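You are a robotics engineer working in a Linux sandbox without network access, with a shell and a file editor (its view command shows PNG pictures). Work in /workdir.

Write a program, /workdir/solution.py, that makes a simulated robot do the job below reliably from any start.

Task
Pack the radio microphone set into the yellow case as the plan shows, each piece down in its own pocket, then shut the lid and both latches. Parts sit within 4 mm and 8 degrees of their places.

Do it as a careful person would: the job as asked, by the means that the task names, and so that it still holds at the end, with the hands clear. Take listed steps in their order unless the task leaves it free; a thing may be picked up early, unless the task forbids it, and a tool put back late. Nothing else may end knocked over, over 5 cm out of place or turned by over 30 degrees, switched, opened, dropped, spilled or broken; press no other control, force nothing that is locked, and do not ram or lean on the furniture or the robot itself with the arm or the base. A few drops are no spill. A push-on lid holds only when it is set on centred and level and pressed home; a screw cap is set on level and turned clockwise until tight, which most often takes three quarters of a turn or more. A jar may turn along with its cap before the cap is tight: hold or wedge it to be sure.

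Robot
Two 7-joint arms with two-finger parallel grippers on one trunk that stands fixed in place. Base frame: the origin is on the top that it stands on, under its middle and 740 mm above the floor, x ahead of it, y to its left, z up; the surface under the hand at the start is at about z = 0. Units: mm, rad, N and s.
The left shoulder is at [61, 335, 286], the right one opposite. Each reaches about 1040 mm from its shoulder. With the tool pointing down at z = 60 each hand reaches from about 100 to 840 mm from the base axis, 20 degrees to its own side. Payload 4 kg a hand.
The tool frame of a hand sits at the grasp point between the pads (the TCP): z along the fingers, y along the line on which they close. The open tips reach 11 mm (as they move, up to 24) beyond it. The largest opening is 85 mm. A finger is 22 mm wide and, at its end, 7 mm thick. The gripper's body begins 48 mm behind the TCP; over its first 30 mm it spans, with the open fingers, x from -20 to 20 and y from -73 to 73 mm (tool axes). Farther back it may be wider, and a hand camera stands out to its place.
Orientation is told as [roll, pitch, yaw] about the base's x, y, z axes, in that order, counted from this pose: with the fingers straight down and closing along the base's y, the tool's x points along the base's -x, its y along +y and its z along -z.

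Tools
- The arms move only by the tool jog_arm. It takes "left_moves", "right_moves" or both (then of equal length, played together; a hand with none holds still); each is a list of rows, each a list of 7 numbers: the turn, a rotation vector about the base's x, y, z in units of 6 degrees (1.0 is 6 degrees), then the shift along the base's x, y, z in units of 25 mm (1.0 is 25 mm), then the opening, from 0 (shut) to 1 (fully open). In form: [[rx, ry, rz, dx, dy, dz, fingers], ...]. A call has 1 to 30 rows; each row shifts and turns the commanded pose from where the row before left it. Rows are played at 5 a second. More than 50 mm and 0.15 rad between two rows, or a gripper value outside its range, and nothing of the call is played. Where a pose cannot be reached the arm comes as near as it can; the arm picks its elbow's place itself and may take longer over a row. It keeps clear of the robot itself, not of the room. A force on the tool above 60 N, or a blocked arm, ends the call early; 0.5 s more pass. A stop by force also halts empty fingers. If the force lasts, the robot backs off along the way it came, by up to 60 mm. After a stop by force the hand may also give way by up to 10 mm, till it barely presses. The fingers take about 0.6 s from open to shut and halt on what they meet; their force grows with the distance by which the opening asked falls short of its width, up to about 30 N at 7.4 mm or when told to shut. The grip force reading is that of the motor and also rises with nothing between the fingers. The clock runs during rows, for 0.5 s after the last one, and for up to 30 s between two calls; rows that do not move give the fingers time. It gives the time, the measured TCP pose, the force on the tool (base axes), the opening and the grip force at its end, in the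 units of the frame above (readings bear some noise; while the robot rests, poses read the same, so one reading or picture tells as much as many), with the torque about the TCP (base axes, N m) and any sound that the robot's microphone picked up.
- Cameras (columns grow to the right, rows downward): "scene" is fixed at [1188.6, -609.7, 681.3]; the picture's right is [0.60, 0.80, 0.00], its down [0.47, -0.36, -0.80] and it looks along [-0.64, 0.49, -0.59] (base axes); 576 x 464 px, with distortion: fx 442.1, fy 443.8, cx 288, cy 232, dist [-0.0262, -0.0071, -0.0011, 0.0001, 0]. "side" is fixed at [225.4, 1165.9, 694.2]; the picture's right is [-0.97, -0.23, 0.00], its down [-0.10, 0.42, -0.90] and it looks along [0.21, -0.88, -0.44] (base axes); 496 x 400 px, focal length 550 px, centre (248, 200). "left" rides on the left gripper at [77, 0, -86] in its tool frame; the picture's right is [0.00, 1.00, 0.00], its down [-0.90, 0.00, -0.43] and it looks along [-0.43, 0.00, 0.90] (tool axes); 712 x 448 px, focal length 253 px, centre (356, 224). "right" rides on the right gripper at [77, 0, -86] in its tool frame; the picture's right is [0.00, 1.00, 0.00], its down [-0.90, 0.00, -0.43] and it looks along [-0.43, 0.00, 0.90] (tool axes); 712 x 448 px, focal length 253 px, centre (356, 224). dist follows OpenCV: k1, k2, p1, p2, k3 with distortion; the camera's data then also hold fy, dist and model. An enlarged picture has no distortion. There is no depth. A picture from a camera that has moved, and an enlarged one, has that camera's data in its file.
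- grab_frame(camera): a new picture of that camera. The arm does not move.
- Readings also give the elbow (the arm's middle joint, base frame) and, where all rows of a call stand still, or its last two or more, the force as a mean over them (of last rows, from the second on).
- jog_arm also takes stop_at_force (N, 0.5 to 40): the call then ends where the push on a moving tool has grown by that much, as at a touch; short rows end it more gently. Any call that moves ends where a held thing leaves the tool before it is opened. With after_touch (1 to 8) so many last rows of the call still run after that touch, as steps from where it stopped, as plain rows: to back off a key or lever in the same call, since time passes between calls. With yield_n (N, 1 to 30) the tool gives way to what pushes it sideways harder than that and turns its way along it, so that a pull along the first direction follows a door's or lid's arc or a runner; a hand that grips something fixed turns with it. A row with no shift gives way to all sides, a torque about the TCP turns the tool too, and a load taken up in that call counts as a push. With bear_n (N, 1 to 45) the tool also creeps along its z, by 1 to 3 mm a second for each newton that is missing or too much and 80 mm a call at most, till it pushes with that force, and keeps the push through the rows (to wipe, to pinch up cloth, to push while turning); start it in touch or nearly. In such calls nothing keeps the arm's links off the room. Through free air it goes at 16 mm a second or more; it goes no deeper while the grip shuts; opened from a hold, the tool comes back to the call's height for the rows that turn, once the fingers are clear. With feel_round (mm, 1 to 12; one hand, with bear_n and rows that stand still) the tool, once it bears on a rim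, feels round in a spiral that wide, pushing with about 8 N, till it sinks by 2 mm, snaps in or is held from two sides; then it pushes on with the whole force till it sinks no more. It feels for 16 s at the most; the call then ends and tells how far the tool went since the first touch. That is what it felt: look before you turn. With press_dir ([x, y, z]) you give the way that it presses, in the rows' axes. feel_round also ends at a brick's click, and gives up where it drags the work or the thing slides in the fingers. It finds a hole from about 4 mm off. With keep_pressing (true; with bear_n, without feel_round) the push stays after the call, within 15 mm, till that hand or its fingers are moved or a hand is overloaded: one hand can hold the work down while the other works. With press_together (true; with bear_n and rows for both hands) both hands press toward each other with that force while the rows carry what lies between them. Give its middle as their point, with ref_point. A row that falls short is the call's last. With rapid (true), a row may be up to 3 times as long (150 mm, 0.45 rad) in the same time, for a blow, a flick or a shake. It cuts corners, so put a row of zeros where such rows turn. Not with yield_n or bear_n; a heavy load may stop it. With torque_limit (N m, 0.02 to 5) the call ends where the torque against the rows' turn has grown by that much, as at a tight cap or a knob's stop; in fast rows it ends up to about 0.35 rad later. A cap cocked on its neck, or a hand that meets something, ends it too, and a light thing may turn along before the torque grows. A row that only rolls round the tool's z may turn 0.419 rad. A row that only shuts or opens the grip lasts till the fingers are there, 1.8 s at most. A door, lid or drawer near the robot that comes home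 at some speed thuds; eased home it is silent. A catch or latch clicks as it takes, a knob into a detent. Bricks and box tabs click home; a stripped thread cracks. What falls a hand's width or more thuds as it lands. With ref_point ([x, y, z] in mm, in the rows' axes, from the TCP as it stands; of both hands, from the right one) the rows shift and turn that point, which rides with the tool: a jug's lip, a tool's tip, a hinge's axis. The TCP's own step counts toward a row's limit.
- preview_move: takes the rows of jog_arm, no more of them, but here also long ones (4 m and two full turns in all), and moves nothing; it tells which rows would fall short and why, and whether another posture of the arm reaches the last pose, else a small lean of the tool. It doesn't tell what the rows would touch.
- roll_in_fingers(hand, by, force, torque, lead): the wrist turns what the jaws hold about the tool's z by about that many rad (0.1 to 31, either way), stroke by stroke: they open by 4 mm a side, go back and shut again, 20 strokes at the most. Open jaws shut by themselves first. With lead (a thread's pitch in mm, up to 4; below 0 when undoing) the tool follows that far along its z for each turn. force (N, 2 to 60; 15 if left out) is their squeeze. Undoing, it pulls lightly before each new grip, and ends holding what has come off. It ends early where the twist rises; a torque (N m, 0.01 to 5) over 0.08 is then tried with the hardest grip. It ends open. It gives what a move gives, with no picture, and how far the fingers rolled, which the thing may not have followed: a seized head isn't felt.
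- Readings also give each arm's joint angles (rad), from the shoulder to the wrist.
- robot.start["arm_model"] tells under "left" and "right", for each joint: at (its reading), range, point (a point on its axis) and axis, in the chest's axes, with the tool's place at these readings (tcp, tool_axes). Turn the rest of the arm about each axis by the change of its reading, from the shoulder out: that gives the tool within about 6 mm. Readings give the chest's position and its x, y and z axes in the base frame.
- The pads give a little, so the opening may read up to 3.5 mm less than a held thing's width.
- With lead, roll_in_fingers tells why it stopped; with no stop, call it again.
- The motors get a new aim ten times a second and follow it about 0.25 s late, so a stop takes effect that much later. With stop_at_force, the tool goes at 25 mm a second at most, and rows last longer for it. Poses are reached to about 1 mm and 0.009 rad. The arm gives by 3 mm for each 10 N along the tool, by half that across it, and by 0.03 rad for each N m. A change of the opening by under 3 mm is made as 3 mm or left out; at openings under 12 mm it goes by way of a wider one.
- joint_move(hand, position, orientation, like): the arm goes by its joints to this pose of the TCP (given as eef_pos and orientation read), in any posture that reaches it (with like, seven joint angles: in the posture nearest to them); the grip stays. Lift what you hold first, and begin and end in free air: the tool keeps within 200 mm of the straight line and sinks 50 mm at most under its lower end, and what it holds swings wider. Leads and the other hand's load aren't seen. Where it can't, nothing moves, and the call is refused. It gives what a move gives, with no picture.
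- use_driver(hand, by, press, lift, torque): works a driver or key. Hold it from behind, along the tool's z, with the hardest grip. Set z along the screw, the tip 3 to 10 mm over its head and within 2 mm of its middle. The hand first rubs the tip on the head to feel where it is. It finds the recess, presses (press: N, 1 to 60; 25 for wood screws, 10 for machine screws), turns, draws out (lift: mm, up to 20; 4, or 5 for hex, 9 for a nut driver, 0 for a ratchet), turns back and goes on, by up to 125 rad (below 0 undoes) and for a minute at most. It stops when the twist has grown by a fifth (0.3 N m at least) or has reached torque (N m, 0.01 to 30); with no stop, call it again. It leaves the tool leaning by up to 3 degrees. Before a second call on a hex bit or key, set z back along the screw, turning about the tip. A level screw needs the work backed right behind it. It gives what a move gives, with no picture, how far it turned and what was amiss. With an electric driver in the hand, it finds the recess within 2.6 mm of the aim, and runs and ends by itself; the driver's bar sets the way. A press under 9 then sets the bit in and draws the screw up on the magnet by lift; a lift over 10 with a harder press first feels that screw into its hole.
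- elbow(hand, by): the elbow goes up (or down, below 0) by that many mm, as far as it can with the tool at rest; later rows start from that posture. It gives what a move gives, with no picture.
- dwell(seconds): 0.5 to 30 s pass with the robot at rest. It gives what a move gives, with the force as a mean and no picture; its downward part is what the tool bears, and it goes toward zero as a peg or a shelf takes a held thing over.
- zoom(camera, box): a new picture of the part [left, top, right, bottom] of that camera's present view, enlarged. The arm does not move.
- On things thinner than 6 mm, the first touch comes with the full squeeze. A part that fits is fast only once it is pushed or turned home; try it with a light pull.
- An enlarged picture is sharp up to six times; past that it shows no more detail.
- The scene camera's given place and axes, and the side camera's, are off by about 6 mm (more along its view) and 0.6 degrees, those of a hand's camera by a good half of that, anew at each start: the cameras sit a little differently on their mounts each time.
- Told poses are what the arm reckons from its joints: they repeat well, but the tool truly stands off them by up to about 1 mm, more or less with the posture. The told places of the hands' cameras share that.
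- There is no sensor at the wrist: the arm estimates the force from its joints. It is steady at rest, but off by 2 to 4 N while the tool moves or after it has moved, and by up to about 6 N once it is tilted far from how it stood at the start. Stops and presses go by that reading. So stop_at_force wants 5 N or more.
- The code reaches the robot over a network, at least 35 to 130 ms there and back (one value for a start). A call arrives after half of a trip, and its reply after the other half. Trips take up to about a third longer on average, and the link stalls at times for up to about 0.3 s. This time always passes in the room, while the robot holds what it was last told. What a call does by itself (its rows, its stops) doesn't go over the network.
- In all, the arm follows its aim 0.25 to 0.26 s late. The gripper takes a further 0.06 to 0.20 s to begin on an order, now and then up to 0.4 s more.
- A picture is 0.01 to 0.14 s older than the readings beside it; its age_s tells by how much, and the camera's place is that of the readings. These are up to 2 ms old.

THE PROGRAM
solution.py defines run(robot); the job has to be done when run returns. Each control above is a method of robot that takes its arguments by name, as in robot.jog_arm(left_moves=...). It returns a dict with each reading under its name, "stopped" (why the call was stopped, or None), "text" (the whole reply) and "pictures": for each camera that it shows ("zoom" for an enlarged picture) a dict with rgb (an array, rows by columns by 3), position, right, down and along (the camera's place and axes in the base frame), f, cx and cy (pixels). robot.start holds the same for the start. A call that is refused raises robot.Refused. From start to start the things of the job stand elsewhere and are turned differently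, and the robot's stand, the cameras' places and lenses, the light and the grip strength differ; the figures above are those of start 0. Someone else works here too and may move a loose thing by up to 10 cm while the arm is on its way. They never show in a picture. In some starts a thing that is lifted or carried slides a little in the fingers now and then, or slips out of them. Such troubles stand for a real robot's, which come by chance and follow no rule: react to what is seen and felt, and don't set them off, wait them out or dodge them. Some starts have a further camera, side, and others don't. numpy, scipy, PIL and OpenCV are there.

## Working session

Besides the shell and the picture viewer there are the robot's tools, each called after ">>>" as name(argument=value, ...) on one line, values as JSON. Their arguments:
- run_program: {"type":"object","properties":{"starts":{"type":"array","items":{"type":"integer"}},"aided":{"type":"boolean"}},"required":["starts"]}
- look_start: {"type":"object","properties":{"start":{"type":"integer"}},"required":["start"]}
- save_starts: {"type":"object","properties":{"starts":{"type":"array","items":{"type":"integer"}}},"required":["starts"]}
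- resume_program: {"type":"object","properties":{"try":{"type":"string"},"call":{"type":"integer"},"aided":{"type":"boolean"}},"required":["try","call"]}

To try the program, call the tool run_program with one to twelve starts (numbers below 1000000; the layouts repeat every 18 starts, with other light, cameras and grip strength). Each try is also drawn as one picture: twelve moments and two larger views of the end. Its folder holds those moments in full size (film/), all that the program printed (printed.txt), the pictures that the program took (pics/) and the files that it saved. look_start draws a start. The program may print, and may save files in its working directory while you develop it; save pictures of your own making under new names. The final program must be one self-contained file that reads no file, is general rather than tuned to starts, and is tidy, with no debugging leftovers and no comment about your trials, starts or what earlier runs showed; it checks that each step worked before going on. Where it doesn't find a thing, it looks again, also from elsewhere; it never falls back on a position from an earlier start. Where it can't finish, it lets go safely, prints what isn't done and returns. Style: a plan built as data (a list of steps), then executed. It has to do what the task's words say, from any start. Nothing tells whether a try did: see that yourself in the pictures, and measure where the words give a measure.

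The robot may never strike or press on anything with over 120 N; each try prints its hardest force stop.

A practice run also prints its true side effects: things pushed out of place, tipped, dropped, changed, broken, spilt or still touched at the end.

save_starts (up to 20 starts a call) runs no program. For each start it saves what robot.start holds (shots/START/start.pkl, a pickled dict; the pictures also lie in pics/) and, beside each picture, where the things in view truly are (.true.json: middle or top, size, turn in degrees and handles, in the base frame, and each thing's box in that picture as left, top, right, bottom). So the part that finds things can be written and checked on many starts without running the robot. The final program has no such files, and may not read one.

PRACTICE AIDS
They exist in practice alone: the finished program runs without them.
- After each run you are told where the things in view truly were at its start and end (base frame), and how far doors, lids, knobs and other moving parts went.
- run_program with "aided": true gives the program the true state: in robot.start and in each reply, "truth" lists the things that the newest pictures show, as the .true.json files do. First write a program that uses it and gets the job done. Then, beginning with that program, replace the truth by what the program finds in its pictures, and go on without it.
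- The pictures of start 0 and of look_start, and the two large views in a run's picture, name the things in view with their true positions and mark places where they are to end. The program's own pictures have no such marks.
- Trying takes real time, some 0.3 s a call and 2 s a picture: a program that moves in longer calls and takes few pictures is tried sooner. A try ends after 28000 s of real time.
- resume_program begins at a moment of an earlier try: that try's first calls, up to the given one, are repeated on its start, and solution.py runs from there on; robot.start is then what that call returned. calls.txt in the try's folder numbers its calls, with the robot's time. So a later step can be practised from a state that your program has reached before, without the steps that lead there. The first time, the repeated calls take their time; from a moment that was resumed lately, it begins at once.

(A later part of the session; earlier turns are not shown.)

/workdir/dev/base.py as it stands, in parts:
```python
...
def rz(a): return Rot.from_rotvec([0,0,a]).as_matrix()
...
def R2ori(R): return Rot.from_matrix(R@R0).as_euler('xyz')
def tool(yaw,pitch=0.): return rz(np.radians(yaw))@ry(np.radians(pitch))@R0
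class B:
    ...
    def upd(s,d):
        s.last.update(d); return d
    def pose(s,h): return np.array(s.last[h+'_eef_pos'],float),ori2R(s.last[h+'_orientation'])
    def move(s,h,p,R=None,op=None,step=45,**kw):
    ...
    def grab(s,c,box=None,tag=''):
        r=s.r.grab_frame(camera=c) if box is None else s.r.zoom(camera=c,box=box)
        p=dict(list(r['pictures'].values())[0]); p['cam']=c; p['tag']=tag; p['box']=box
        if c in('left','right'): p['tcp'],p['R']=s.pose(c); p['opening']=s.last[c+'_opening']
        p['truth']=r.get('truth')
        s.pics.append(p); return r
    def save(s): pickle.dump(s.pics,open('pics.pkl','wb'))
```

View /workdir/runs/003_start4/pics/007_zoom.png

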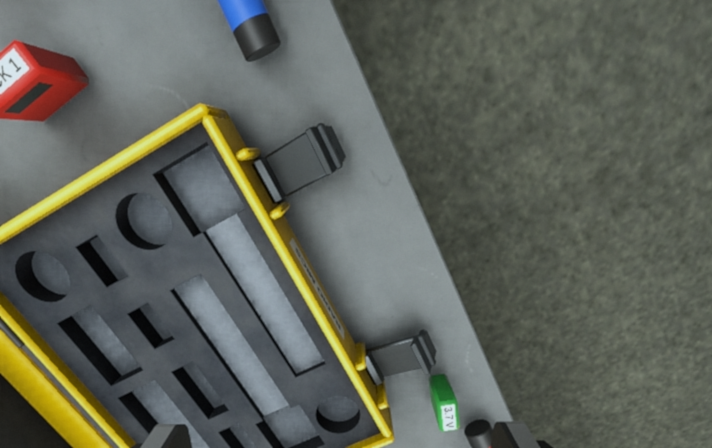

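View /workdir/runs/003_start4/pics/016_left.png

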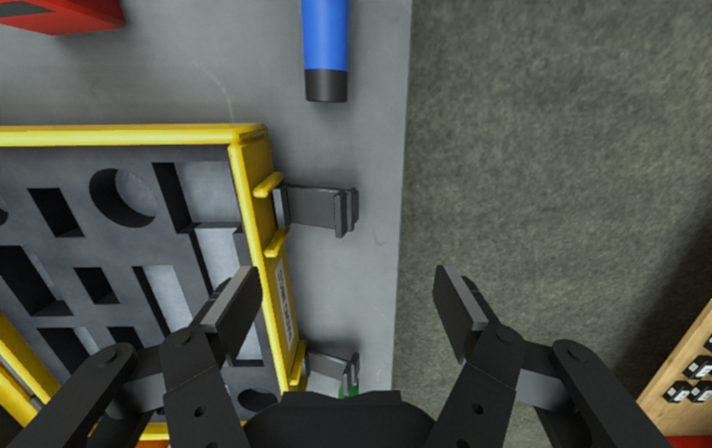

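View /workdir/runs/003_start4/pics/019_zoom.png

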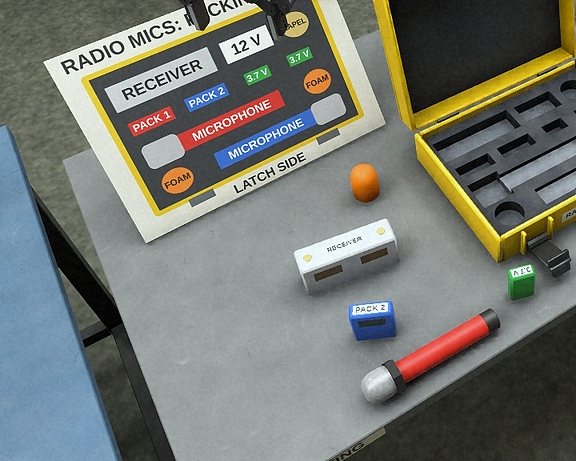

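View /workdir/runs/003_start4/film.png

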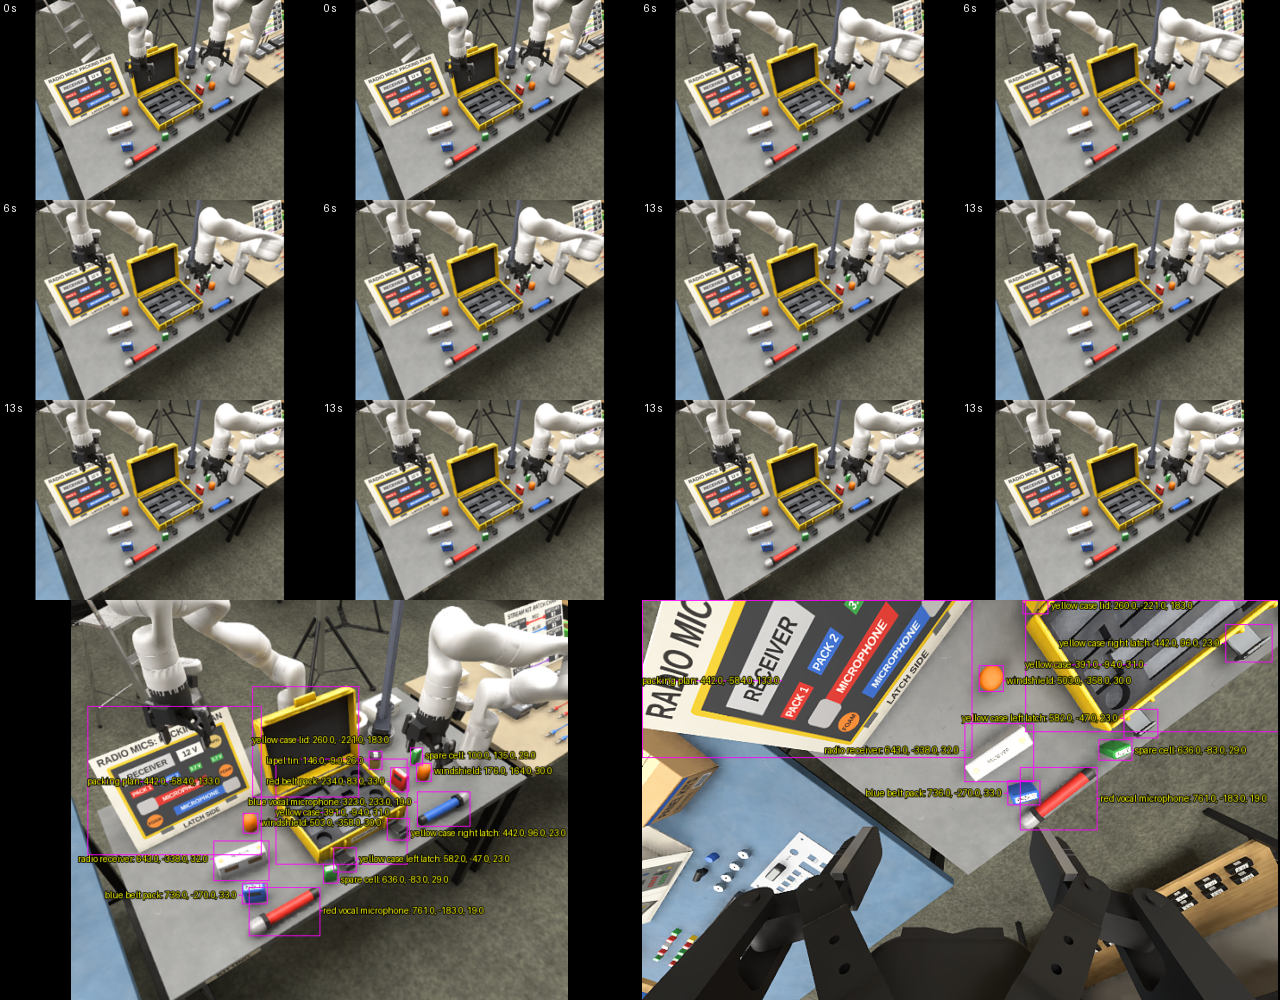

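```bash
cd /workdir; cat > dev/kin0.py <<'E'
def skew(a): return np.array([[0,-a[2],a[1]],[a[2],0,-a[0]],[-a[1],a[0],0.]])
class Kin:
    def __init__(s,start,h):
        m=start['arm_model'][h]; c=np.array(start['chest position']); s.h=h
        s.at=np.array(m['at']); s.rng=np.array(m['range']); s.P=np.array(m['point'])+c
        s.A=np.array(m['axis']); s.A/=np.linalg.norm(s.A,axis=1)[:,None]
        s.tcp=np.array(m['tcp'])+c; s.R=np.array(m['tool_axes']).T
        s.K=[skew(a) for a in s.A]; s.K2=[k@k for k in s.K]
    def fk(s,q):
        R=np.eye(3); t=np.zeros(3); P=np.zeros((7,3)); A=np.zeros((7,3))
        for i in range(7):
            P[i]=R@s.P[i]+t; A[i]=R@s.A[i]
            d=q[i]-s.at[i]; Ri=np.eye(3)+np.sin(d)*s.K[i]+(1-np.cos(d))*s.K2[i]
            t=R@(s.P[i]-Ri@s.P[i])+t; R=R@Ri
        return R@s.tcp+t,R@s.R,P,A
    def ik(s,p,R,q,ref=None,n=60):
        q=np.array(q,float)
        for it in range(n):
            x,Rx,P,A=s.fk(q)
            e=np.r_[(p-x)/300,Rot.from_matrix(R@Rx.T).as_rotvec()]
            J=np.r_[np.cross(A,x-P).T/300,A.T]
            Ji=J.T@np.linalg.inv(J@J.T+1e-3*np.eye(6))
            dq=Ji@e
            if ref is not None and it<n-10: dq+=(np.eye(7)-Ji@J)@(0.3*np.array([0,0,1,0,1,0,0])*(ref-q))
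            q+=dq*min(1,0.4/max(1e-9,np.abs(dq).max()))
            q[::2]=(q[::2]+np.pi)%(2*np.pi)-np.pi
        return q,np.linalg.norm(e)
def jmove(b,h,p,R):
    k=Kin(b.r.start,h); p=np.array(p,float)
    az=np.arctan2(p[1]-k.P[1][1],p[0]-k.P[1][0]); sg=-1 if h=='left' else 1
    q0=np.array([sg*az,0.5,0,1.4,0,1.2,0])
    q,e=k.ik(p,R,q0,q0)
    print('like',q.round(2),e)
    try:
        r=b.upd(b.r.joint_move(hand=h,position=list(map(float,p)),orientation=list(map(float,R2ori(R))),like=list(map(float,np.clip(q,k.rng[:,0],k.rng[:,1])))))
        p1,R1=b.pose(h)
        print('jmove',h,np.round(p,1),'err',(p1-p).round(1),np.degrees(Rot.from_matrix(R1@R.T).as_rotvec()).round(2),'q',b.last[h+'_joint angles'],'t',b.last['time_s'],r['stopped'])
    except b.r.Refused as ex: print('REFUSED',ex)
E
cat > dev/ex2.py <<'E'
def run(robot):
    b=B(robot)
    T={t['name']:t for t in robot.start['truth']}
    c=T['yellow case']; C=np.array(c['centre']); C[2]=0; Rc=rz(np.radians(c['yaw'])); Y=c['yaw']
    b.move('right',b.pose('right')[0]+[0,0,100])
    jmove(b,'right',[560,-480,420],tool(-180))
    def proj(p,X):
        d=np.array(X)-p['position']; return np.array([d@p['right'],d@p['down']])/(d@p['along'])*p['f']+[p['cx'],p['cy']]
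    def shots(h,tag,tiles):
        b.r.dwell(seconds=0.5); b.upd(b.r.dwell(seconds=0.5))
        b.grab(h,tag=tag); p=b.pics[-1]
        for X,z in tiles:
            u=proj(p,C+Rc@np.array(X,float)); w=np.array([356,224])/z
            u=np.clip(u,w,[712,448]-w)
            b.grab(h,[float(x) for x in np.r_[u-w,u+w]],tag)
    four=[((x,y,50),3) for x in(-85,85) for y in(-75,0,75)]
    jmove(b,'left',C+Rc@[0,-40,330],tool(Y))
    b.move('left',C+Rc@[0,-10,230],tool(Y,10))
    shots('left','A',[((0,0,50),1.5)]+four)
    print(robot.preview_move(left_moves=[[0,0,15,0,0,0,1],[0,0,15,0,0,0,1],[0,0,15,0,0,0,1]]))
    b.move('left',C+Rc@[0,-40,230],tool(Y+90,10))
    shots('left','B',[((0,0,50),1.5)]+four)
    b.move('left',C+Rc@[0,-60,300],tool(Y+90,-35))
    shots('left','lid',[((0,190,323),4),((100,170,323),4)])
    b.move('left',C+Rc@[0,-100,230],tool(Y,10))
    b.move('left',C+Rc@[0,-20,230],tool(Y-170,10))
    shots('left','C',[((0,0,50),1.5)]+four)
    b.move('left',C+Rc@[150,-170,200],tool(Y-170,0))
    b.move('left',C+Rc@[120,-170,120],tool(Y-170,-35))
    shots('left','latch',[((100,-160,23),3),((-100,-160,23),5)])
    b.move('left',C+Rc@[230,-60,380],tool(Y-170,0))
    b.move('left',C+Rc@[250,130,380],tool(Y-170,-20))
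    shots('left','lidside',[((165,150,200),2),((0,190,323),4)])
    b.move('left',[250,100,380],tool(Y,0))
    shots('left','post',[])
    b.move('left',[250,100,380],tool(Y+50,-30))
    shots('left','post',[])
    b.save()
E
cat dev/base.py dev/kin0.py dev/ex2.py > solution.py
```

```text
(no output)
```

>>> run_program(starts=[4], aided=true)

```text
start 4: the program ran to its end; ended at 70 s after 66 calls; force stops 0; side effects: none; picture: runs/004_start4/film.png
truly, at the start (base frame, mm): yellow case middle [391.0, -94.0, 31.0], turned 134.0 degrees; radio receiver middle [643.0, -338.0, 32.0], turned 126.0 degrees; mains adapter middle [-40.0, 157.0, 28.0], turned -146.0 degrees; lapel tin middle [146.0, -9.0, 26.0], turned 7.0 degrees; red belt pack middle [234.0, 83.0, 33.0], turned 49.0 degrees; blue belt pack middle [736.0, -270.0, 33.0], turned 108.0 degrees; spare cell middle [636.0, -83.0, 29.0], turned -63.0 degrees; spare cell middle [100.0, 135.0, 29.0], turned 142.0 degrees; windshield middle [503.0, -358.0, 30.0], turned 1.0 degrees; windshield middle [176.0, 164.0, 30.0], turned -52.0 degrees; red vocal microphone middle [761.0, -183.0, 19.0], turned -45.0 degrees; blue vocal microphone middle [323.0, 233.0, 19.0], turned 132.0 degrees; yellow case lid middle [260.0, -221.0, 183.0], turned to 100.0 degrees (shut 0.0, open 100.0); yellow case right latch middle [442.0, 96.0, 23.0], turned to 70.0 degrees (shut 0.0, open 70.0); yellow case left latch middle [582.0, -47.0, 23.0], turned to 70.0 degrees (shut 0.0, open 70.0); packing plan middle [442.0, -584.0, 133.0], turned 137.0 degrees
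truly, at the end (base frame, mm): yellow case middle [391.0, -94.0, 31.0], turned 134.0 degrees; radio receiver middle [643.0, -338.0, 32.0], turned 126.0 degrees; mains adapter middle [-40.0, 157.0, 28.0], turned -146.0 degrees; lapel tin middle [146.0, -9.0, 26.0], turned 7.0 degrees; red belt pack middle [234.0, 83.0, 33.0], turned 49.0 degrees; blue belt pack middle [736.0, -270.0, 33.0], turned 108.0 degrees; spare cell middle [636.0, -83.0, 29.0], turned -63.0 degrees; spare cell middle [100.0, 135.0, 29.0], turned 142.0 degrees; windshield middle [503.0, -358.0, 30.0], turned 1.0 degrees; windshield middle [176.0, 164.0, 30.0], turned -52.0 degrees; red vocal microphone middle [761.0, -183.0, 19.0], turned -45.0 degrees; blue vocal microphone middle [323.0, 233.0, 19.0], turned 132.0 degrees; packing plan middle [442.0, -584.0, 133.0], turned 137.0 degrees; yellow case lid middle [260.0, -221.0, 183.0], turned to 100.0 degrees (shut 0.0, open 100.0); yellow case right latch middle [442.0, 96.0, 23.0], turned to 70.0 degrees (shut 0.0, open 70.0)
truly, parts that move: yellow case lid turns from 0 (shut) to 100 (open) degrees: 100 at the start, 100 to 100 on the way, 100 at the end; yellow case right latch turns from 0 (shut) to 70 (open) degrees: 70 at the start, 70 to 70 on the way, 70 at the end; yellow case left latch turns from 0 (shut) to 70 (open) degrees: 70 at the start, 70 to 70 on the way, 70 at the end
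], 'yaw': -45.0, 'tilt': 2, 'foot_top_z': [-6.0, 43.0]}, {'name': 'blue vocal microphone', 'centre': [323.0, 233.0, 19.0], 'size': [202.0, 48.0, 42.0], 'yaw': 132.0, 'tilt': 2, 'foot_top_z': [-6.0, 43.0]}, {'name': 'yellow case lid', 'centre': [260.0, -221.0, 183.0], 'handles': [[249.0, -231.0, 323.0]], 'moves': 'turns', 'axis': [0.7, -0.72, 0.0], 'pivot': [301.0, -181.0, 62.0], 'now': 100.0, 'shut_open': [0.0, 100.0]}, {'name': 'yellow case left latch', 'centre': [582.0, -47.0, 23.0], 'handles': [[598.0, -31.0, 21.0]], 'moves': 'turns', 'axis': [-0.7, 0.72, 0.0], 'pivot': [554.0, -74.0, 22.0], 'now': 70.0, 'shut_open': [0.0, 70.0]}, {'name': 'yellow case right latch', 'centre': [442.0, 96.0, 23.0], 'handles': [[459.0, 112.0, 21.0]], 'moves': 'turns', 'axis': [-0.7, 0.72, 0.0], 'pivot': [414.0, 69.0, 22.0], 'now': 70.0, 'shut_open': [0.0, 70.0]}, {'name': 'packing plan', 'centre': [442.0, -584.0, 133.0], 'size': [420.0, 193.0, 265.0], 'yaw': 137.0, 'tilt': 0, 'foot_top_z': [0.0, 265.0]}], 'pictures': {}}
move left [419.8 -66.2 230. ] err [-0.1  0.   0. ] [-0.34 -0.05  0.05] q [1.159, 0.62, 0.415, 1.293, -0.068, 1.269, -1.566] F [0.8, 0.0, 2.1] t 23.4
move left [434.2 -52.3 300. ] err [-0.5  0.  -0.6] [ 0.14 -0.01 -0.37] q [0.56, 0.66, 0.168, 1.124, -0.658, 1.625, -1.126] F [0.9, -0.8, -0.4] t 28.0
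move left [462.9 -24.5 230. ] err [-0.  -0.6  0.9] [0.06 0.06 0.01] q [0.726, 0.482, 0.024, 1.492, -0.033, 0.998, 0.113] F [-0.6, -0.7, 0.1] t 33.8
move left [405.4 -80.1 230. ] err [-0.5 -0.2  0.1] [ 0.14  0.   -0.12] q [0.555, 0.827, -0.698, 1.028, 0.414, 1.592, 2.632] F [2.0, 0.0, -0.8] t 38.8
move left [409.1 132.  200. ] err [0.3 0.7 0.4] [-0.1  -0.14 -0.21] q [-0.047, 0.45, -0.784, 1.801, 0.365, 1.038, 2.901] F [0.7, -0.9, 1.3] t 43.3
move left [429.9 110.4 120. ] err [ 0.1 -0.2  0.9] [ 0.07 -0.06  0.37] q [0.74, 0.4, 0.34, 2.457, 0.632, -0.375, 2.632] F [0.9, -1.7, 1.6] t 45.9
move left [274.4 113.1 380. ] err [ 0.1 -0.4 -0.1] [-0.16 -0.03 -0.21] q [-0.648, 0.133, -1.573, 1.62, 0.131, 1.52, 2.843] F [2.7, -0.6, 1.3] t 52.8
move left [123.8  -4.5 380. ] err [ 1.2  1.4 -0.6] [0.07 0.1  0.3 ] q [-0.719, 0.105, -2.386, 1.758, 0.386, 1.297, 2.026] F [1.4, 1.1, 1.2] t 55.3
move left [250 100 380] err [ 0.8 -0.2 -0.1] [ 0.16  0.16 -0.1 ] q [-1.255, 0.019, -2.093, 1.635, 0.017, 1.518, -0.035] F [-1.0, -0.6, 0.5] t 62.7
move left [250 100 380] err [-1.5 -0.2  0. ] [-0.08 -0.33 -0.07] q [-1.801, -0.445, -1.878, 1.47, -0.513, 2.044, -0.18] F [4.2, -0.4, -0.2] t 67.8
```

```bash
cd /workdir; cut -c1-420 runs/004_start4/printed.txt | head -14; cat > dev/mont.py <<'E'
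import sys,pickle,cv2,numpy as np
def mont(ims,out,cols=2,scale=1.,labels=None):
    h=max(i.shape[0] for i in ims); w=max(i.shape[1] for i in ims)
    rows=-(-len(ims)//cols); M=np.zeros((rows*h,cols*w,3),np.uint8)
    for k,i in enumerate(ims):
        i=np.ascontiguousarray(i).copy()
        if i.ndim==2: i=np.dstack([i]*3)
        if labels: cv2.putText(i,str(labels[k]),(5,18),0,0.6,(255,255,0),2)
        M[k//cols*h:k//cols*h+i.shape[0],k%cols*w:k%cols*w+i.shape[1]]=i
    if scale!=1: M=cv2.resize(M,None,fx=scale,fy=scale,interpolation=cv2.INTER_AREA)
    cv2.imwrite(out,M[:,:,::-1])
if __name__=='__main__':
    P=pickle.load(open(sys.argv[1]+'/pics.pkl','rb')); idx=eval(sys.argv[2])
    mont([P[i]['rgb'] for i in idx],'out/m.png',int(sys.argv[3]) if len(sys.argv)>3 else 2,float(sys.argv[4]) if len(sys.argv)>4 else 1,[f"{i} {P[i].get('tag')}" for i in idx])
E
python3 -c "
import pickle
P=pickle.load(open('runs/004_start4/pics.pkl','rb'))
print([(i,p['tag'],p['f']) for i,p in enumerate(P)])
"; python3 dev/mont.py runs/004_start4 "[1,9,20,17,28,29]"
```

```text
move right [ 487.9 -240.1  411. ] err [ 0.1 -0.3 -0.2] [ 0.11 -0.06  0.  ] q [-0.412, 0.487, -1.129, 1.145, 0.445, 1.751, 2.56] F [2.8, 1.5, 2.8] t 1.2
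like [-0.29  0.55 -0.    0.75 -0.    1.84  0.29] 8.378778057141318e-16
jmove right [ 560. -480.  420.] err [ 0.   0.2 -0.1] [0.11 0.29 0.09] q [-0.295, 0.553, -0.003, 0.742, 0.002, 1.852, 0.295] t 8.4 None
like [ 0.83  0.55  0.    1.03  0.    1.56 -0.03] 8.455544055873658e-16
jmove left [419.8 -66.2 330. ] err [ 0.1 -0.2  0.1] [-0.08  0.08 -0.04] q [0.831, 0.553, 0.0, 1.031, -0.002, 1.557, -0.026] t 16.3 None
move left [398.2 -87.1 230. ] err [-0.4  0.6 -0.6] [ 0.1  -0.22  0.23] q [0.892, 0.48, -0.012, 1.499, 0.031, 0.988, -0.117] F [2.0, -1.2, 0.7] t 17.6
{'stopped': None, 'text': 'left hand would fall short: row 3 (row 3: joint 6, 7 at its end (1 is at the shoulder); short by 1.0 mm and 0.995 rad; another posture of the arm reaches the last pose)', 'left hand would fall short': 'row 3 (row 3: joint 6, 7 at its end (1 is at the shoulder); short by 1.0 mm and 0.995 rad; another posture of the arm reaches the last pose)', 'truth': [{'name': 'yellow case', 'centre': [391
move left [419.8 -66.2 230. ] err [-0.1  0.   0. ] [-0.34 -0.05  0.05] q [1.159, 0.62, 0.415, 1.293, -0.068, 1.269, -1.566] F [0.8, 0.0, 2.1] t 23.4
move left [434.2 -52.3 300. ] err [-0.5  0.  -0.6] [ 0.14 -0.01 -0.37] q [0.56, 0.66, 0.168, 1.124, -0.658, 1.625, -1.126] F [0.9, -0.8, -0.4] t 28.0
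move left [462.9 -24.5 230. ] err [-0.  -0.6  0.9] [0.06 0.06 0.01] q [0.726, 0.482, 0.024, 1.492, -0.033, 0.998, 0.113] F [-0.6, -0.7, 0.1] t 33.8
move left [405.4 -80.1 230. ] err [-0.5 -0.2  0.1] [ 0.14  0.   -0.12] q [0.555, 0.827, -0.698, 1.028, 0.414, 1.592, 2.632] F [2.0, 0.0, -0.8] t 38.8
move left [409.1 132.  200. ] err [0.3 0.7 0.4] [-0.1  -0.14 -0.21] q [-0.047, 0.45, -0.784, 1.801, 0.365, 1.038, 2.901] F [0.7, -0.9, 1.3] t 43.3
move left [429.9 110.4 120. ] err [ 0.1 -0.2  0.9] [ 0.07 -0.06  0.37] q [0.74, 0.4, 0.34, 2.457, 0.632, -0.375, 2.632] F [0.9, -1.7, 1.6] t 45.9
move left [274.4 113.1 380. ] err [ 0.1 -0.4 -0.1] [-0.16 -0.03 -0.21] q [-0.648, 0.133, -1.573, 1.62, 0.131, 1.52, 2.843] F [2.7, -0.6, 1.3] t 52.8
[(0, 'A', 252.8), (1, 'A', 379.1), (2, 'A', 758.4), (3, 'A', 758.4), (4, 'A', 758.4), (5, 'A', 758.0), (6, 'A', 758.4), (7, 'A', 758.4), (8, 'B', 252.8), (9, 'B', 379.1), (10, 'B', 758.1), (11, 'B', 758.4), (12, 'B', 758.0), (13, 'B', 758.1), (14, 'B', 758.4), (15, 'B', 758.4), (16, 'lid', 252.8), (17, 'lid', 1011.1), (18, 'lid', 1011.1), (19, 'C', 252.8), (20, 'C', 379.1), (21, 'C', 758.4), (22, 'C', 758.4), (23, 'C', 758.0), (24, 'C', 758.0), (25, 'C', 758.1), (26, 'C', 758.1), (27, 'latch', 252.8), (28, 'latch', 758.0), (29, 'latch', 1263.9), (30, 'lidside', 252.8), (31, 'lidside', 505.6), (32, 'lidside', 1011.1), (33, 'post', 252.8), (34, 'post', 252.8)]
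```

View /workdir/out/m.png

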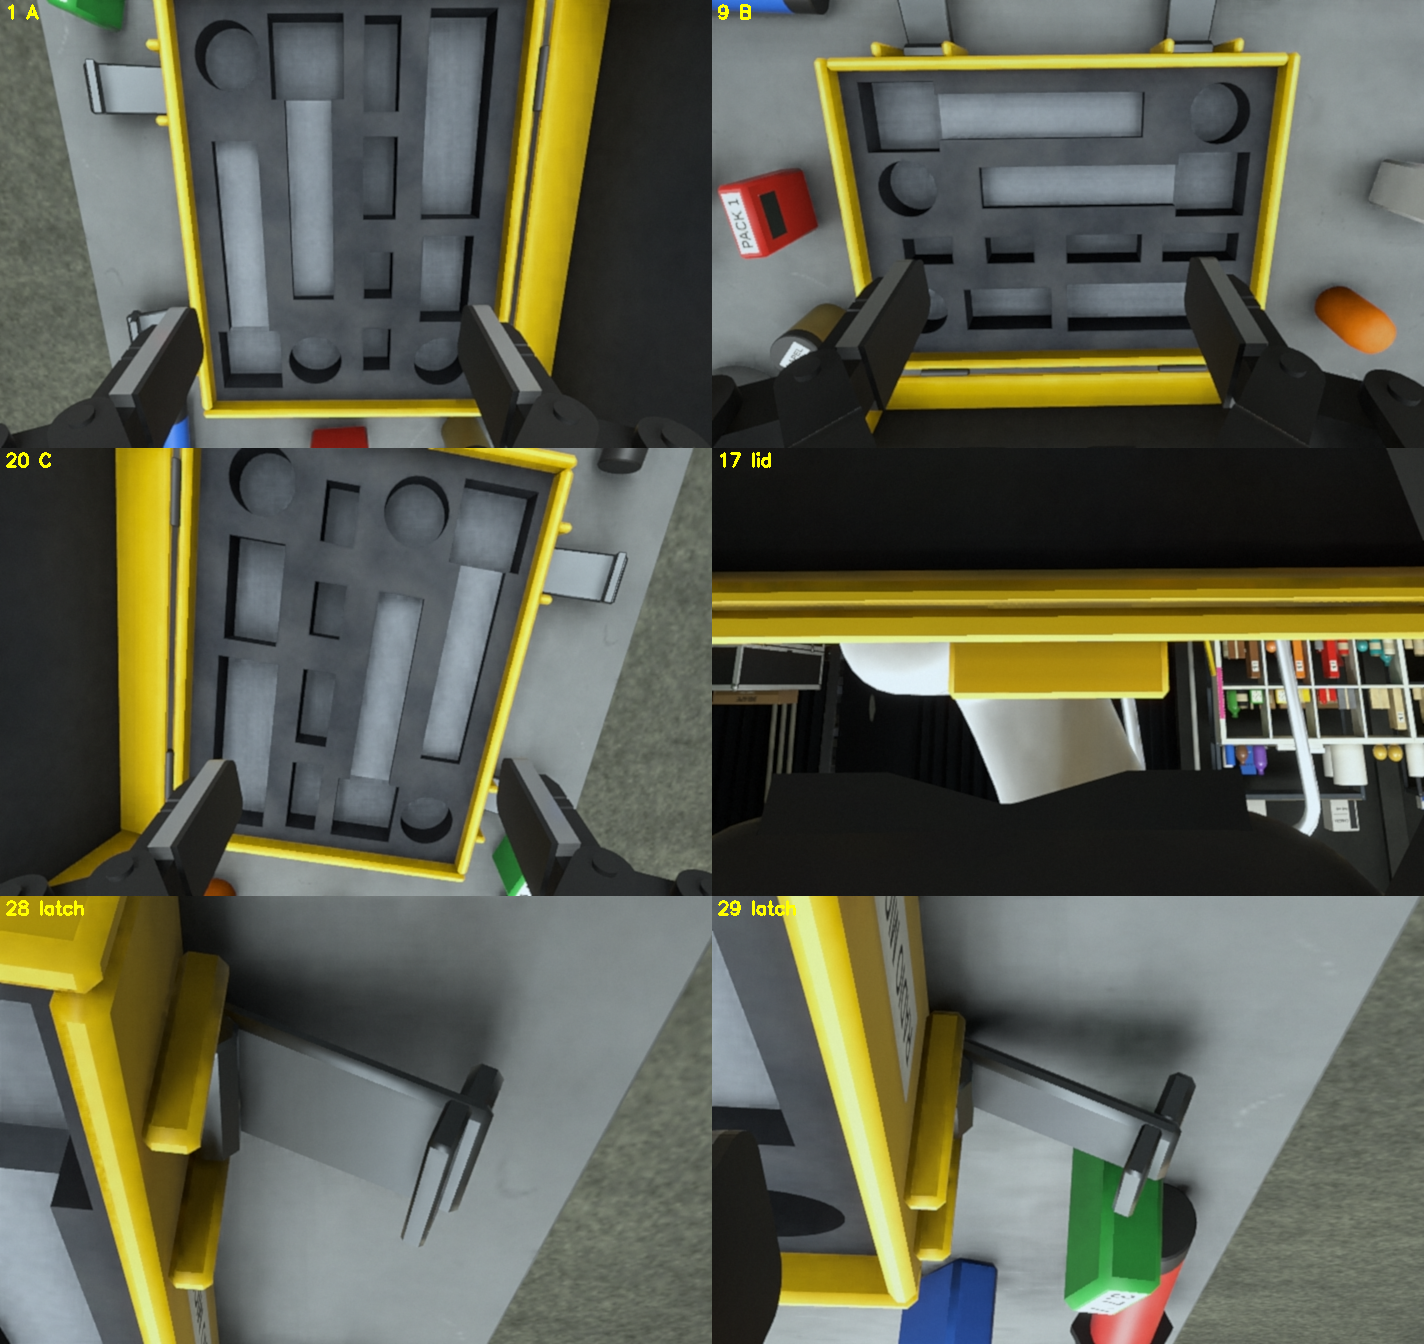

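```bash
cd /workdir; python3 dev/mont.py runs/004_start4 "[30,32,33,34]"
```

```text
(no output)
```

View /workdir/out/m.png

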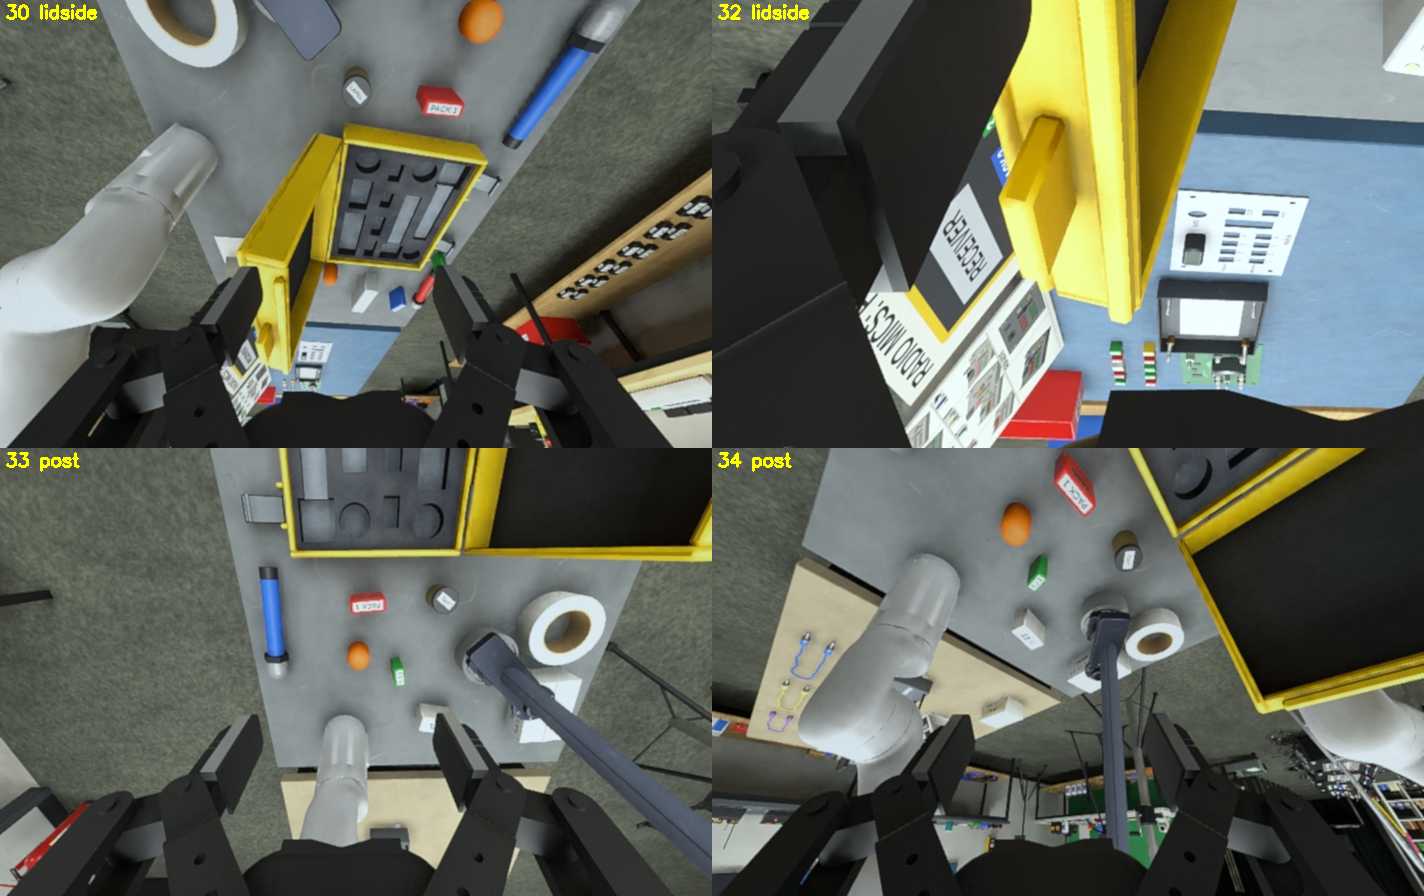

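```bash
cd /workdir; cat > dev/tools.py <<'E'
import sys,pickle,cv2,numpy as np,json,glob
sys.path.insert(0,'/workdir/dev')
from base import *
from mont import mont
def proj(p,X):
    d=np.asarray(X,float)-p['position']; z=d@p['along']; x=(d@p['right'])/z; y=(d@p['down'])/z
    if p.get('dist') is not None:
        k1,k2,p1,p2,k3=p['dist']; r2=x*x+y*y; s=1+k1*r2+k2*r2*r2+k3*r2**3
        x,y=x*s+2*p1*x*y+p2*(r2+2*x*x),y*s+p1*(r2+2*y*y)+2*p2*x*y
    return np.stack([x*p['f']+p['cx'],y*p.get('fy',p['f'])+p['cy']],-1)
def ray(p,u):
    d=p['right']*(u[0]-p['cx'])/p['f']+p['down']*(u[1]-p['cy'])/p['f']+p['along']; return d/np.linalg.norm(d)
def tri(obs):
    A=np.zeros((3,3)); b=np.zeros(3)
    for p,u in obs:
        d=ray(p,u); M=np.eye(3)-np.outer(d,d); A+=M; b+=M@p['position']
    X=np.linalg.solve(A,b); return X,[np.round(proj(p,X)-u,1) for p,u in obs]
def onz(p,u,z):
    d=ray(p,u); return p['position']+d*(z-p['position'][2])/d[2]
def ortho(ps,C,Rc,z,x0,x1,y0,y1,s):
    X,Y=np.meshgrid(x0+np.arange(int((x1-x0)*s))/s,y1-np.arange(int((y1-y0)*s))/s)
    W=np.stack([X,Y,np.full_like(X,z)],-1)@Rc.T+C
    out=np.zeros(X.shape+(3,),np.uint8)
    for p in ps:
        u=proj(p,W).astype(np.float32)-0.5; h,w=p['rgb'].shape[:2]
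        ok=(u[...,0]>0)&(u[...,1]>0)&(u[...,0]<w-1)&(u[...,1]<h-1)&((W-p['position'])@p['along']>0)
        out[ok]=cv2.remap(p['rgb'],u[...,0],u[...,1],cv2.INTER_LINEAR)[ok]
    return out
E
cat > dev/m1.py <<'E'
from tools import *
P=pickle.load(open('runs/004_start4/pics.pkl','rb'))
C=np.array([391,-94,0.]); Rc=rz(np.radians(134))
A,Bv,Cv=P[1],P[9],P[20]
# corners of pockets at the foam top
def t(*o): X,e=tri(o); print((Rc.T@(X-C)).round(1),e)
t((A,(213,142)),(Bv,(1143-712,92)),(Cv,(461-0,761-448)))
t((A,(293,298)),(Bv,(978-712,167)),(Cv,(423,597-448)))
t((A,(364,220)),(Bv,(1068-712,234)),(Cv,(335,673-448)))
t((A,(421,217)),(Bv,(1068-712,284)),(Cv,(277,661-448)))
for p in (A,Bv,Cv): print(p['position'],p['tcp'],p['R'].T@(p['position']-p['tcp']),p['R'].T@p['along'],p['cx'],p['cy'])
ims=[]
for g in (P[1:8],P[9:16],P[20:27]):
    im=ortho(g,C,Rc,42,-175,175,-135,135,2)
    ims.append(np.clip(im*1.8,0,255).astype(np.uint8))
ims.append(np.dstack([i[...,1] for i in ims]))
mont(ims,'out/m.png')
E
python3 dev/m1.py
```

```text
[-56.8 -98.4  47.4] [array([6. , 2.7]), array([4.5, 0.1]), array([ 5.1, -0.3])]
[ 63.4 -44.2  47.1] [array([6.5, 2.6]), array([5.4, 0.4]), array([ 8.3, -0.9])]
[-2.1 10.1 48.7] [array([5.5, 0.9]), array([2.7, 1.5]), array([ 7.4, -1. ])]
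[-2.3 54.8 44.2] [array([7. , 2.6]), array([ 3. , -0.1]), array([ 7.3, -0.1])]
[ 439.7 -130.8  326.9] [398.  -86.6 229.7] [ 76.83984748   0.56519181 -85.06284969] [-0.4296085   0.00220949  0.90302708] 343.0 244.3
[463.  -24.2 326.9] [419.5 -66.5 230.2] [ 7.62449641e+01  7.16711662e-02 -8.49654654e+01] [-4.31831669e-01  5.95932950e-04  9.01985557e-01] 357.4 196.7
[355.8 -45.  327.4] [405.2 -80.1 230.1] [ 76.69790658  -0.38982137 -85.18767027] [-0.43045084 -0.00115031  0.90257369] 381.8 248.8
```

View /workdir/out/m.png

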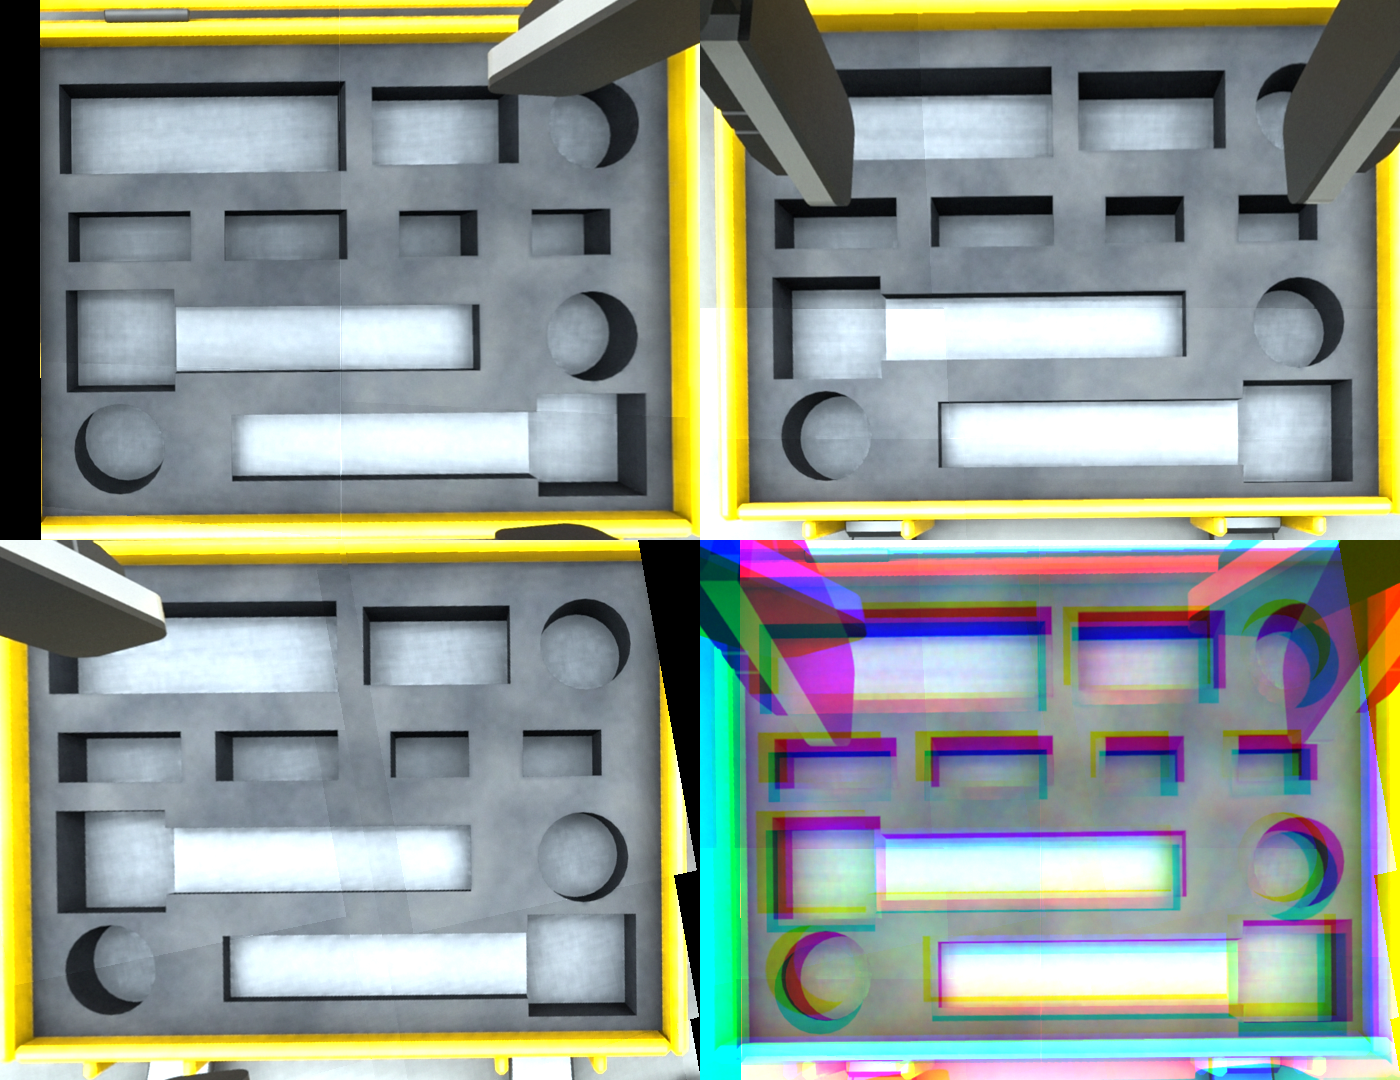

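```bash
cd /workdir; cat > dev/m2.py <<'E'
from tools import *
from scipy.optimize import least_squares
from scipy.ndimage import map_coordinates, gaussian_filter
P=pickle.load(open('runs/004_start4/pics.pkl','rb'))
def px(x0,x1,y0,y1): return [(x0+x1)/4-175-1.5,135-(y0+y1)/4+5,(x1-x0)/2,(y1-y0)/2]
names='rec ada p1 p2 c1 c2 rh rb bh bb'.split()
rects=np.array([px(60,346,84,173),px(372,518,87,164),px(69,191,211,262),px(225,347,211,262),px(399,477,211,256),px(532,610,211,256),px(67,175,290,391),px(175,480,306,371),px(538,646,394,495),px(232,538,412,481)])
circ=np.array([px(549,639,80,170)[:3],px(548,638,291,381)[:3],px(75,165,404,494)[:3]])
def model(rects,circ,z):
    X=[];N=[]
    for k,(x,y,w,h) in enumerate(rects):
        for n in((1,0),(-1,0),(0,1),(0,-1)):
            if (names[k],n) in(('rh',(1,0)),('rb',(-1,0)),('bh',(-1,0)),('bb',(1,0))): continue
            m=int(RECT0[k][3 if n[0] else 2]/5)
            for t in np.linspace(-.4,.4,m):
                X.append([x+n[0]*w/2+abs(n[1])*t*w,y+n[1]*h/2+abs(n[0])*t*h,z]);N.append([*n,0])
    for x,y,d in circ:
        for a in np.linspace(0,2*np.pi,24,endpoint=False):
            X.append([x+d/2*np.cos(a),y+d/2*np.sin(a),z]);N.append([np.cos(a),np.sin(a),0])
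    return np.array(X),np.array(N,float)
RECT0=rects.copy()
def corr(p,m):
    q=dict(p); Rc=np.array([p['right'],p['down'],p['along']]).T
    R=Rc@Rot.from_rotvec(m[3:]/300).as_matrix()
    q['position']=p['position']+Rc@m[:3]; q['right'],q['down'],q['along']=R.T; return q
def unpack(v): return v[:6],np.r_[v[6:8],0],rz(v[8]/200),v[9],v[10:50].reshape(10,4),v[50:59].reshape(3,3)
use=[0,1,2,3,4,5,6,7,8,9,10,11,12,13,14,15,19,20,21,22,23,24,25,26,16,27,30,31,33]
for p in P: p['L']=gaussian_filter(np.log(p['rgb'].astype(float).mean(-1)+10),0.7)
v=np.r_[np.zeros(6),391,-94,np.radians(134)*200,45,rects.ravel(),circ.ravel()]; v[0]=5
v0=v.copy(); dv=np.zeros((40,6))
if __name__=='__main__':
  for it,rng in enumerate([5,4,3,3,2,1.5,1.5,1.2,1.2]):
    m,C,Rc,z,r,c=unpack(v); X,N=model(r,c,z); W=X@Rc.T+C; Nw=N@Rc.T; obs=[]
    for i in (use if it>2 else [1,9,20]):
        p=corr(P[i],m); s=np.arange(-rng-1,rng+1.01,0.1)
        u=proj(p,W[:,None]+Nw[:,None]*s[None,:,None])-0.5
        ok=(u>1).all((1,2))&(u<[710,446]).all((1,2))
        L=map_coordinates(P[i]['L'],[u[...,1],u[...,0]],order=1)
        d=p['position']-W; wall=-(d*Nw).sum(1)/d[:,2]
        g=gaussian_filter(L,(0,3),order=(0,1))*10*np.sign(wall)[:,None]; g[:,:10]=g[:,-10:]=0
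        k=g.argmax(1); ok&=(g.max(1)>0.06)&(k>10)&(k<len(s)-11)&((wall>0.12)|(wall<-0.02))
        obs.append((i,ok,u[np.arange(len(k)),k][ok]+0.5,wall[ok]))
    def res(vv,det=False):
        if it<3: vv=np.r_[vv,v[10:]]
        m,C,Rc,z,r,c=unpack(vv); X,N=model(r,c,z); W=X@Rc.T+C; Nw=N@Rc.T; out=[]
        for i,ok,u,w in obs:
            p=corr(P[i],m); d=np.c_[(u-[p['cx'],p['cy']])/p['f'],np.ones(len(u))]@np.array([p['right'],p['down'],p['along']])
            Q=p['position']+d*((z-p['position'][2])/d[:,2])[:,None]
            out.append(((Q-W[ok])*Nw[ok]).sum(1))
        if det: return out
        return np.concatenate(out+[(vv[6:9]-v0[6:9])*10,vv[:6]*0.02])
    s=least_squares(res,v[:10] if it<3 else v,loss='cauchy',f_scale=0.3*rng); v[:len(s.x)]=s.x
    print(it,v[:10].round(2),np.median(abs(s.fun)),len(s.fun))
  for o,r in zip(obs,res(v,True)): print(o[0],len(r),np.median(abs(r)).round(2) if len(r) else '',np.median(r[o[3]>0]).round(2),np.median(r[o[3]<0]).round(2),end=' | ')
  print()
  m,C,Rc,z,r,c=unpack(v)
  for n,x in zip(names,r): print(n,x.round(1))
  print(c.round(1)); np.save('out/v4.npy',v)
E
python3 dev/m2.py 2>&1 | grep -v -i warn
```

```text
  return _methods._mean(a, axis=axis, dtype=dtype,
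  ret = ret.dtype.type(ret / rcount)
0 [  4.3    0.58  -1.96   1.54   0.72   0.62 391.22 -94.68 467.74  43.83] 0.34995928258112463 994
1 [ 4.5300e+00 -4.6000e-01  1.5400e+00  1.5100e+00  5.0000e-01  6.4000e-01
  3.9122e+02 -9.4690e+01  4.6774e+02  4.0140e+01] 0.334917230175548 995
2 [ 4.4800e+00  1.3000e-01 -2.9000e-01  1.5800e+00  5.6000e-01  6.3000e-01
  3.9122e+02 -9.4700e+01  4.6774e+02  4.2040e+01] 0.32866641299874144 985
3 [ 3.9000e+00 -2.9000e-01 -3.5600e+00  4.5000e-01  9.9000e-01  2.0000e+00
  3.9100e+02 -9.4000e+01  4.6855e+02  4.5540e+01] 0.166512419814722 5709
4 [ 3.8400e+00 -3.6000e-01 -3.8900e+00  3.1000e-01  1.0200e+00  2.2100e+00
  3.9100e+02 -9.4000e+01  4.6851e+02  4.5880e+01] 0.15600000839765715 5864
5 [ 3.8100e+00 -4.1000e-01 -3.6900e+00  2.6000e-01  1.0800e+00  2.1700e+00
  3.9100e+02 -9.4000e+01  4.6857e+02  4.5960e+01] 0.1666743785154196 3705
6 [ 3.8200e+00 -4.1000e-01 -3.7200e+00  2.6000e-01  1.0700e+00  2.1900e+00
  3.9100e+02 -9.4000e+01  4.6855e+02  4.5970e+01] 0.1790159202264726 3713
7 [ 3.7800e+00 -3.4000e-01 -3.6500e+00  3.3000e-01  1.1100e+00  2.1800e+00
  3.9100e+02 -9.4000e+01  4.6858e+02  4.5910e+01] 0.1612291360437721 3193
8 [ 3.7700e+00 -3.3000e-01 -3.6100e+00  3.4000e-01  1.1200e+00  2.1700e+00
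  3.9100e+02 -9.4000e+01  4.6857e+02  4.5900e+01] 0.1590468829811933 3184
0 194 0.33 -0.4 0.1 | 1 196 0.14 -0.13 0.08 | 2 55 0.09 0.09 -0.02 | 3 114 0.1 0.1 -0.0 | 4 104 0.09 0.09 0.0 | 5 75 0.09 0.07 0.04 | 6 96 0.1 0.1 0.04 | 7 89 0.09 0.09 0.01 | 8 128 0.46 -0.55 0.35 | 9 164 0.23 -0.24 0.04 | 10 17 0.13 0.08 0.33 | 11 116 0.1 0.12 0.03 | 12 112 0.08 0.08 0.04 | 13 20 0.13 0.11 0.03 | 14 117 0.15 0.16 0.04 | 15 110 0.12 0.15 -0.06 | 19 176 0.3 -0.31 0.1 | 20 186 0.12 -0.12 0.08 | 21 90 0.09 0.16 0.0 | 22 115 0.2 0.21 -0.11 | 23 104 0.1 0.18 0.0 | 24 33 0.1 0.1 nan | 25 83 0.1 0.12 0.0 | 26 74 0.1 0.11 0.1 | 16 154 0.36 -0.16 -0.85 | 27 80 0.43 -0.04 nan | 30 130 0.54 -0.36 -0.11 | 31 198 0.19 -0.06 -0.23 | 33 45 0.33 0.0 -0.05 | 
rec [-74.8  77.  142.9  44.9]
ada [46.5 77.  72.7 38.8]
p1 [-112.6   23.    59.1   24.5]
p2 [-33.7  22.9  60.7  24.7]
c1 [42.4 23.  38.7 22.5]
c2 [108.6  23.   38.7  22.5]
rh [ 7.0614010e+05  3.8850000e+02 -4.8597340e+05  1.3012856e+06]
rb [  696197.3   -89044.1 -1392106.  -1415761.3]
bh [-387673.1 -272532.4   93814.   498610. ]
bb [-272169.8 -425277.   984050.  1013515.3]
[[ 120.7   77.    44.4]
 [ 118.6  -29.1   44.4]
 [-117.7  -83.1   44.3]]
```

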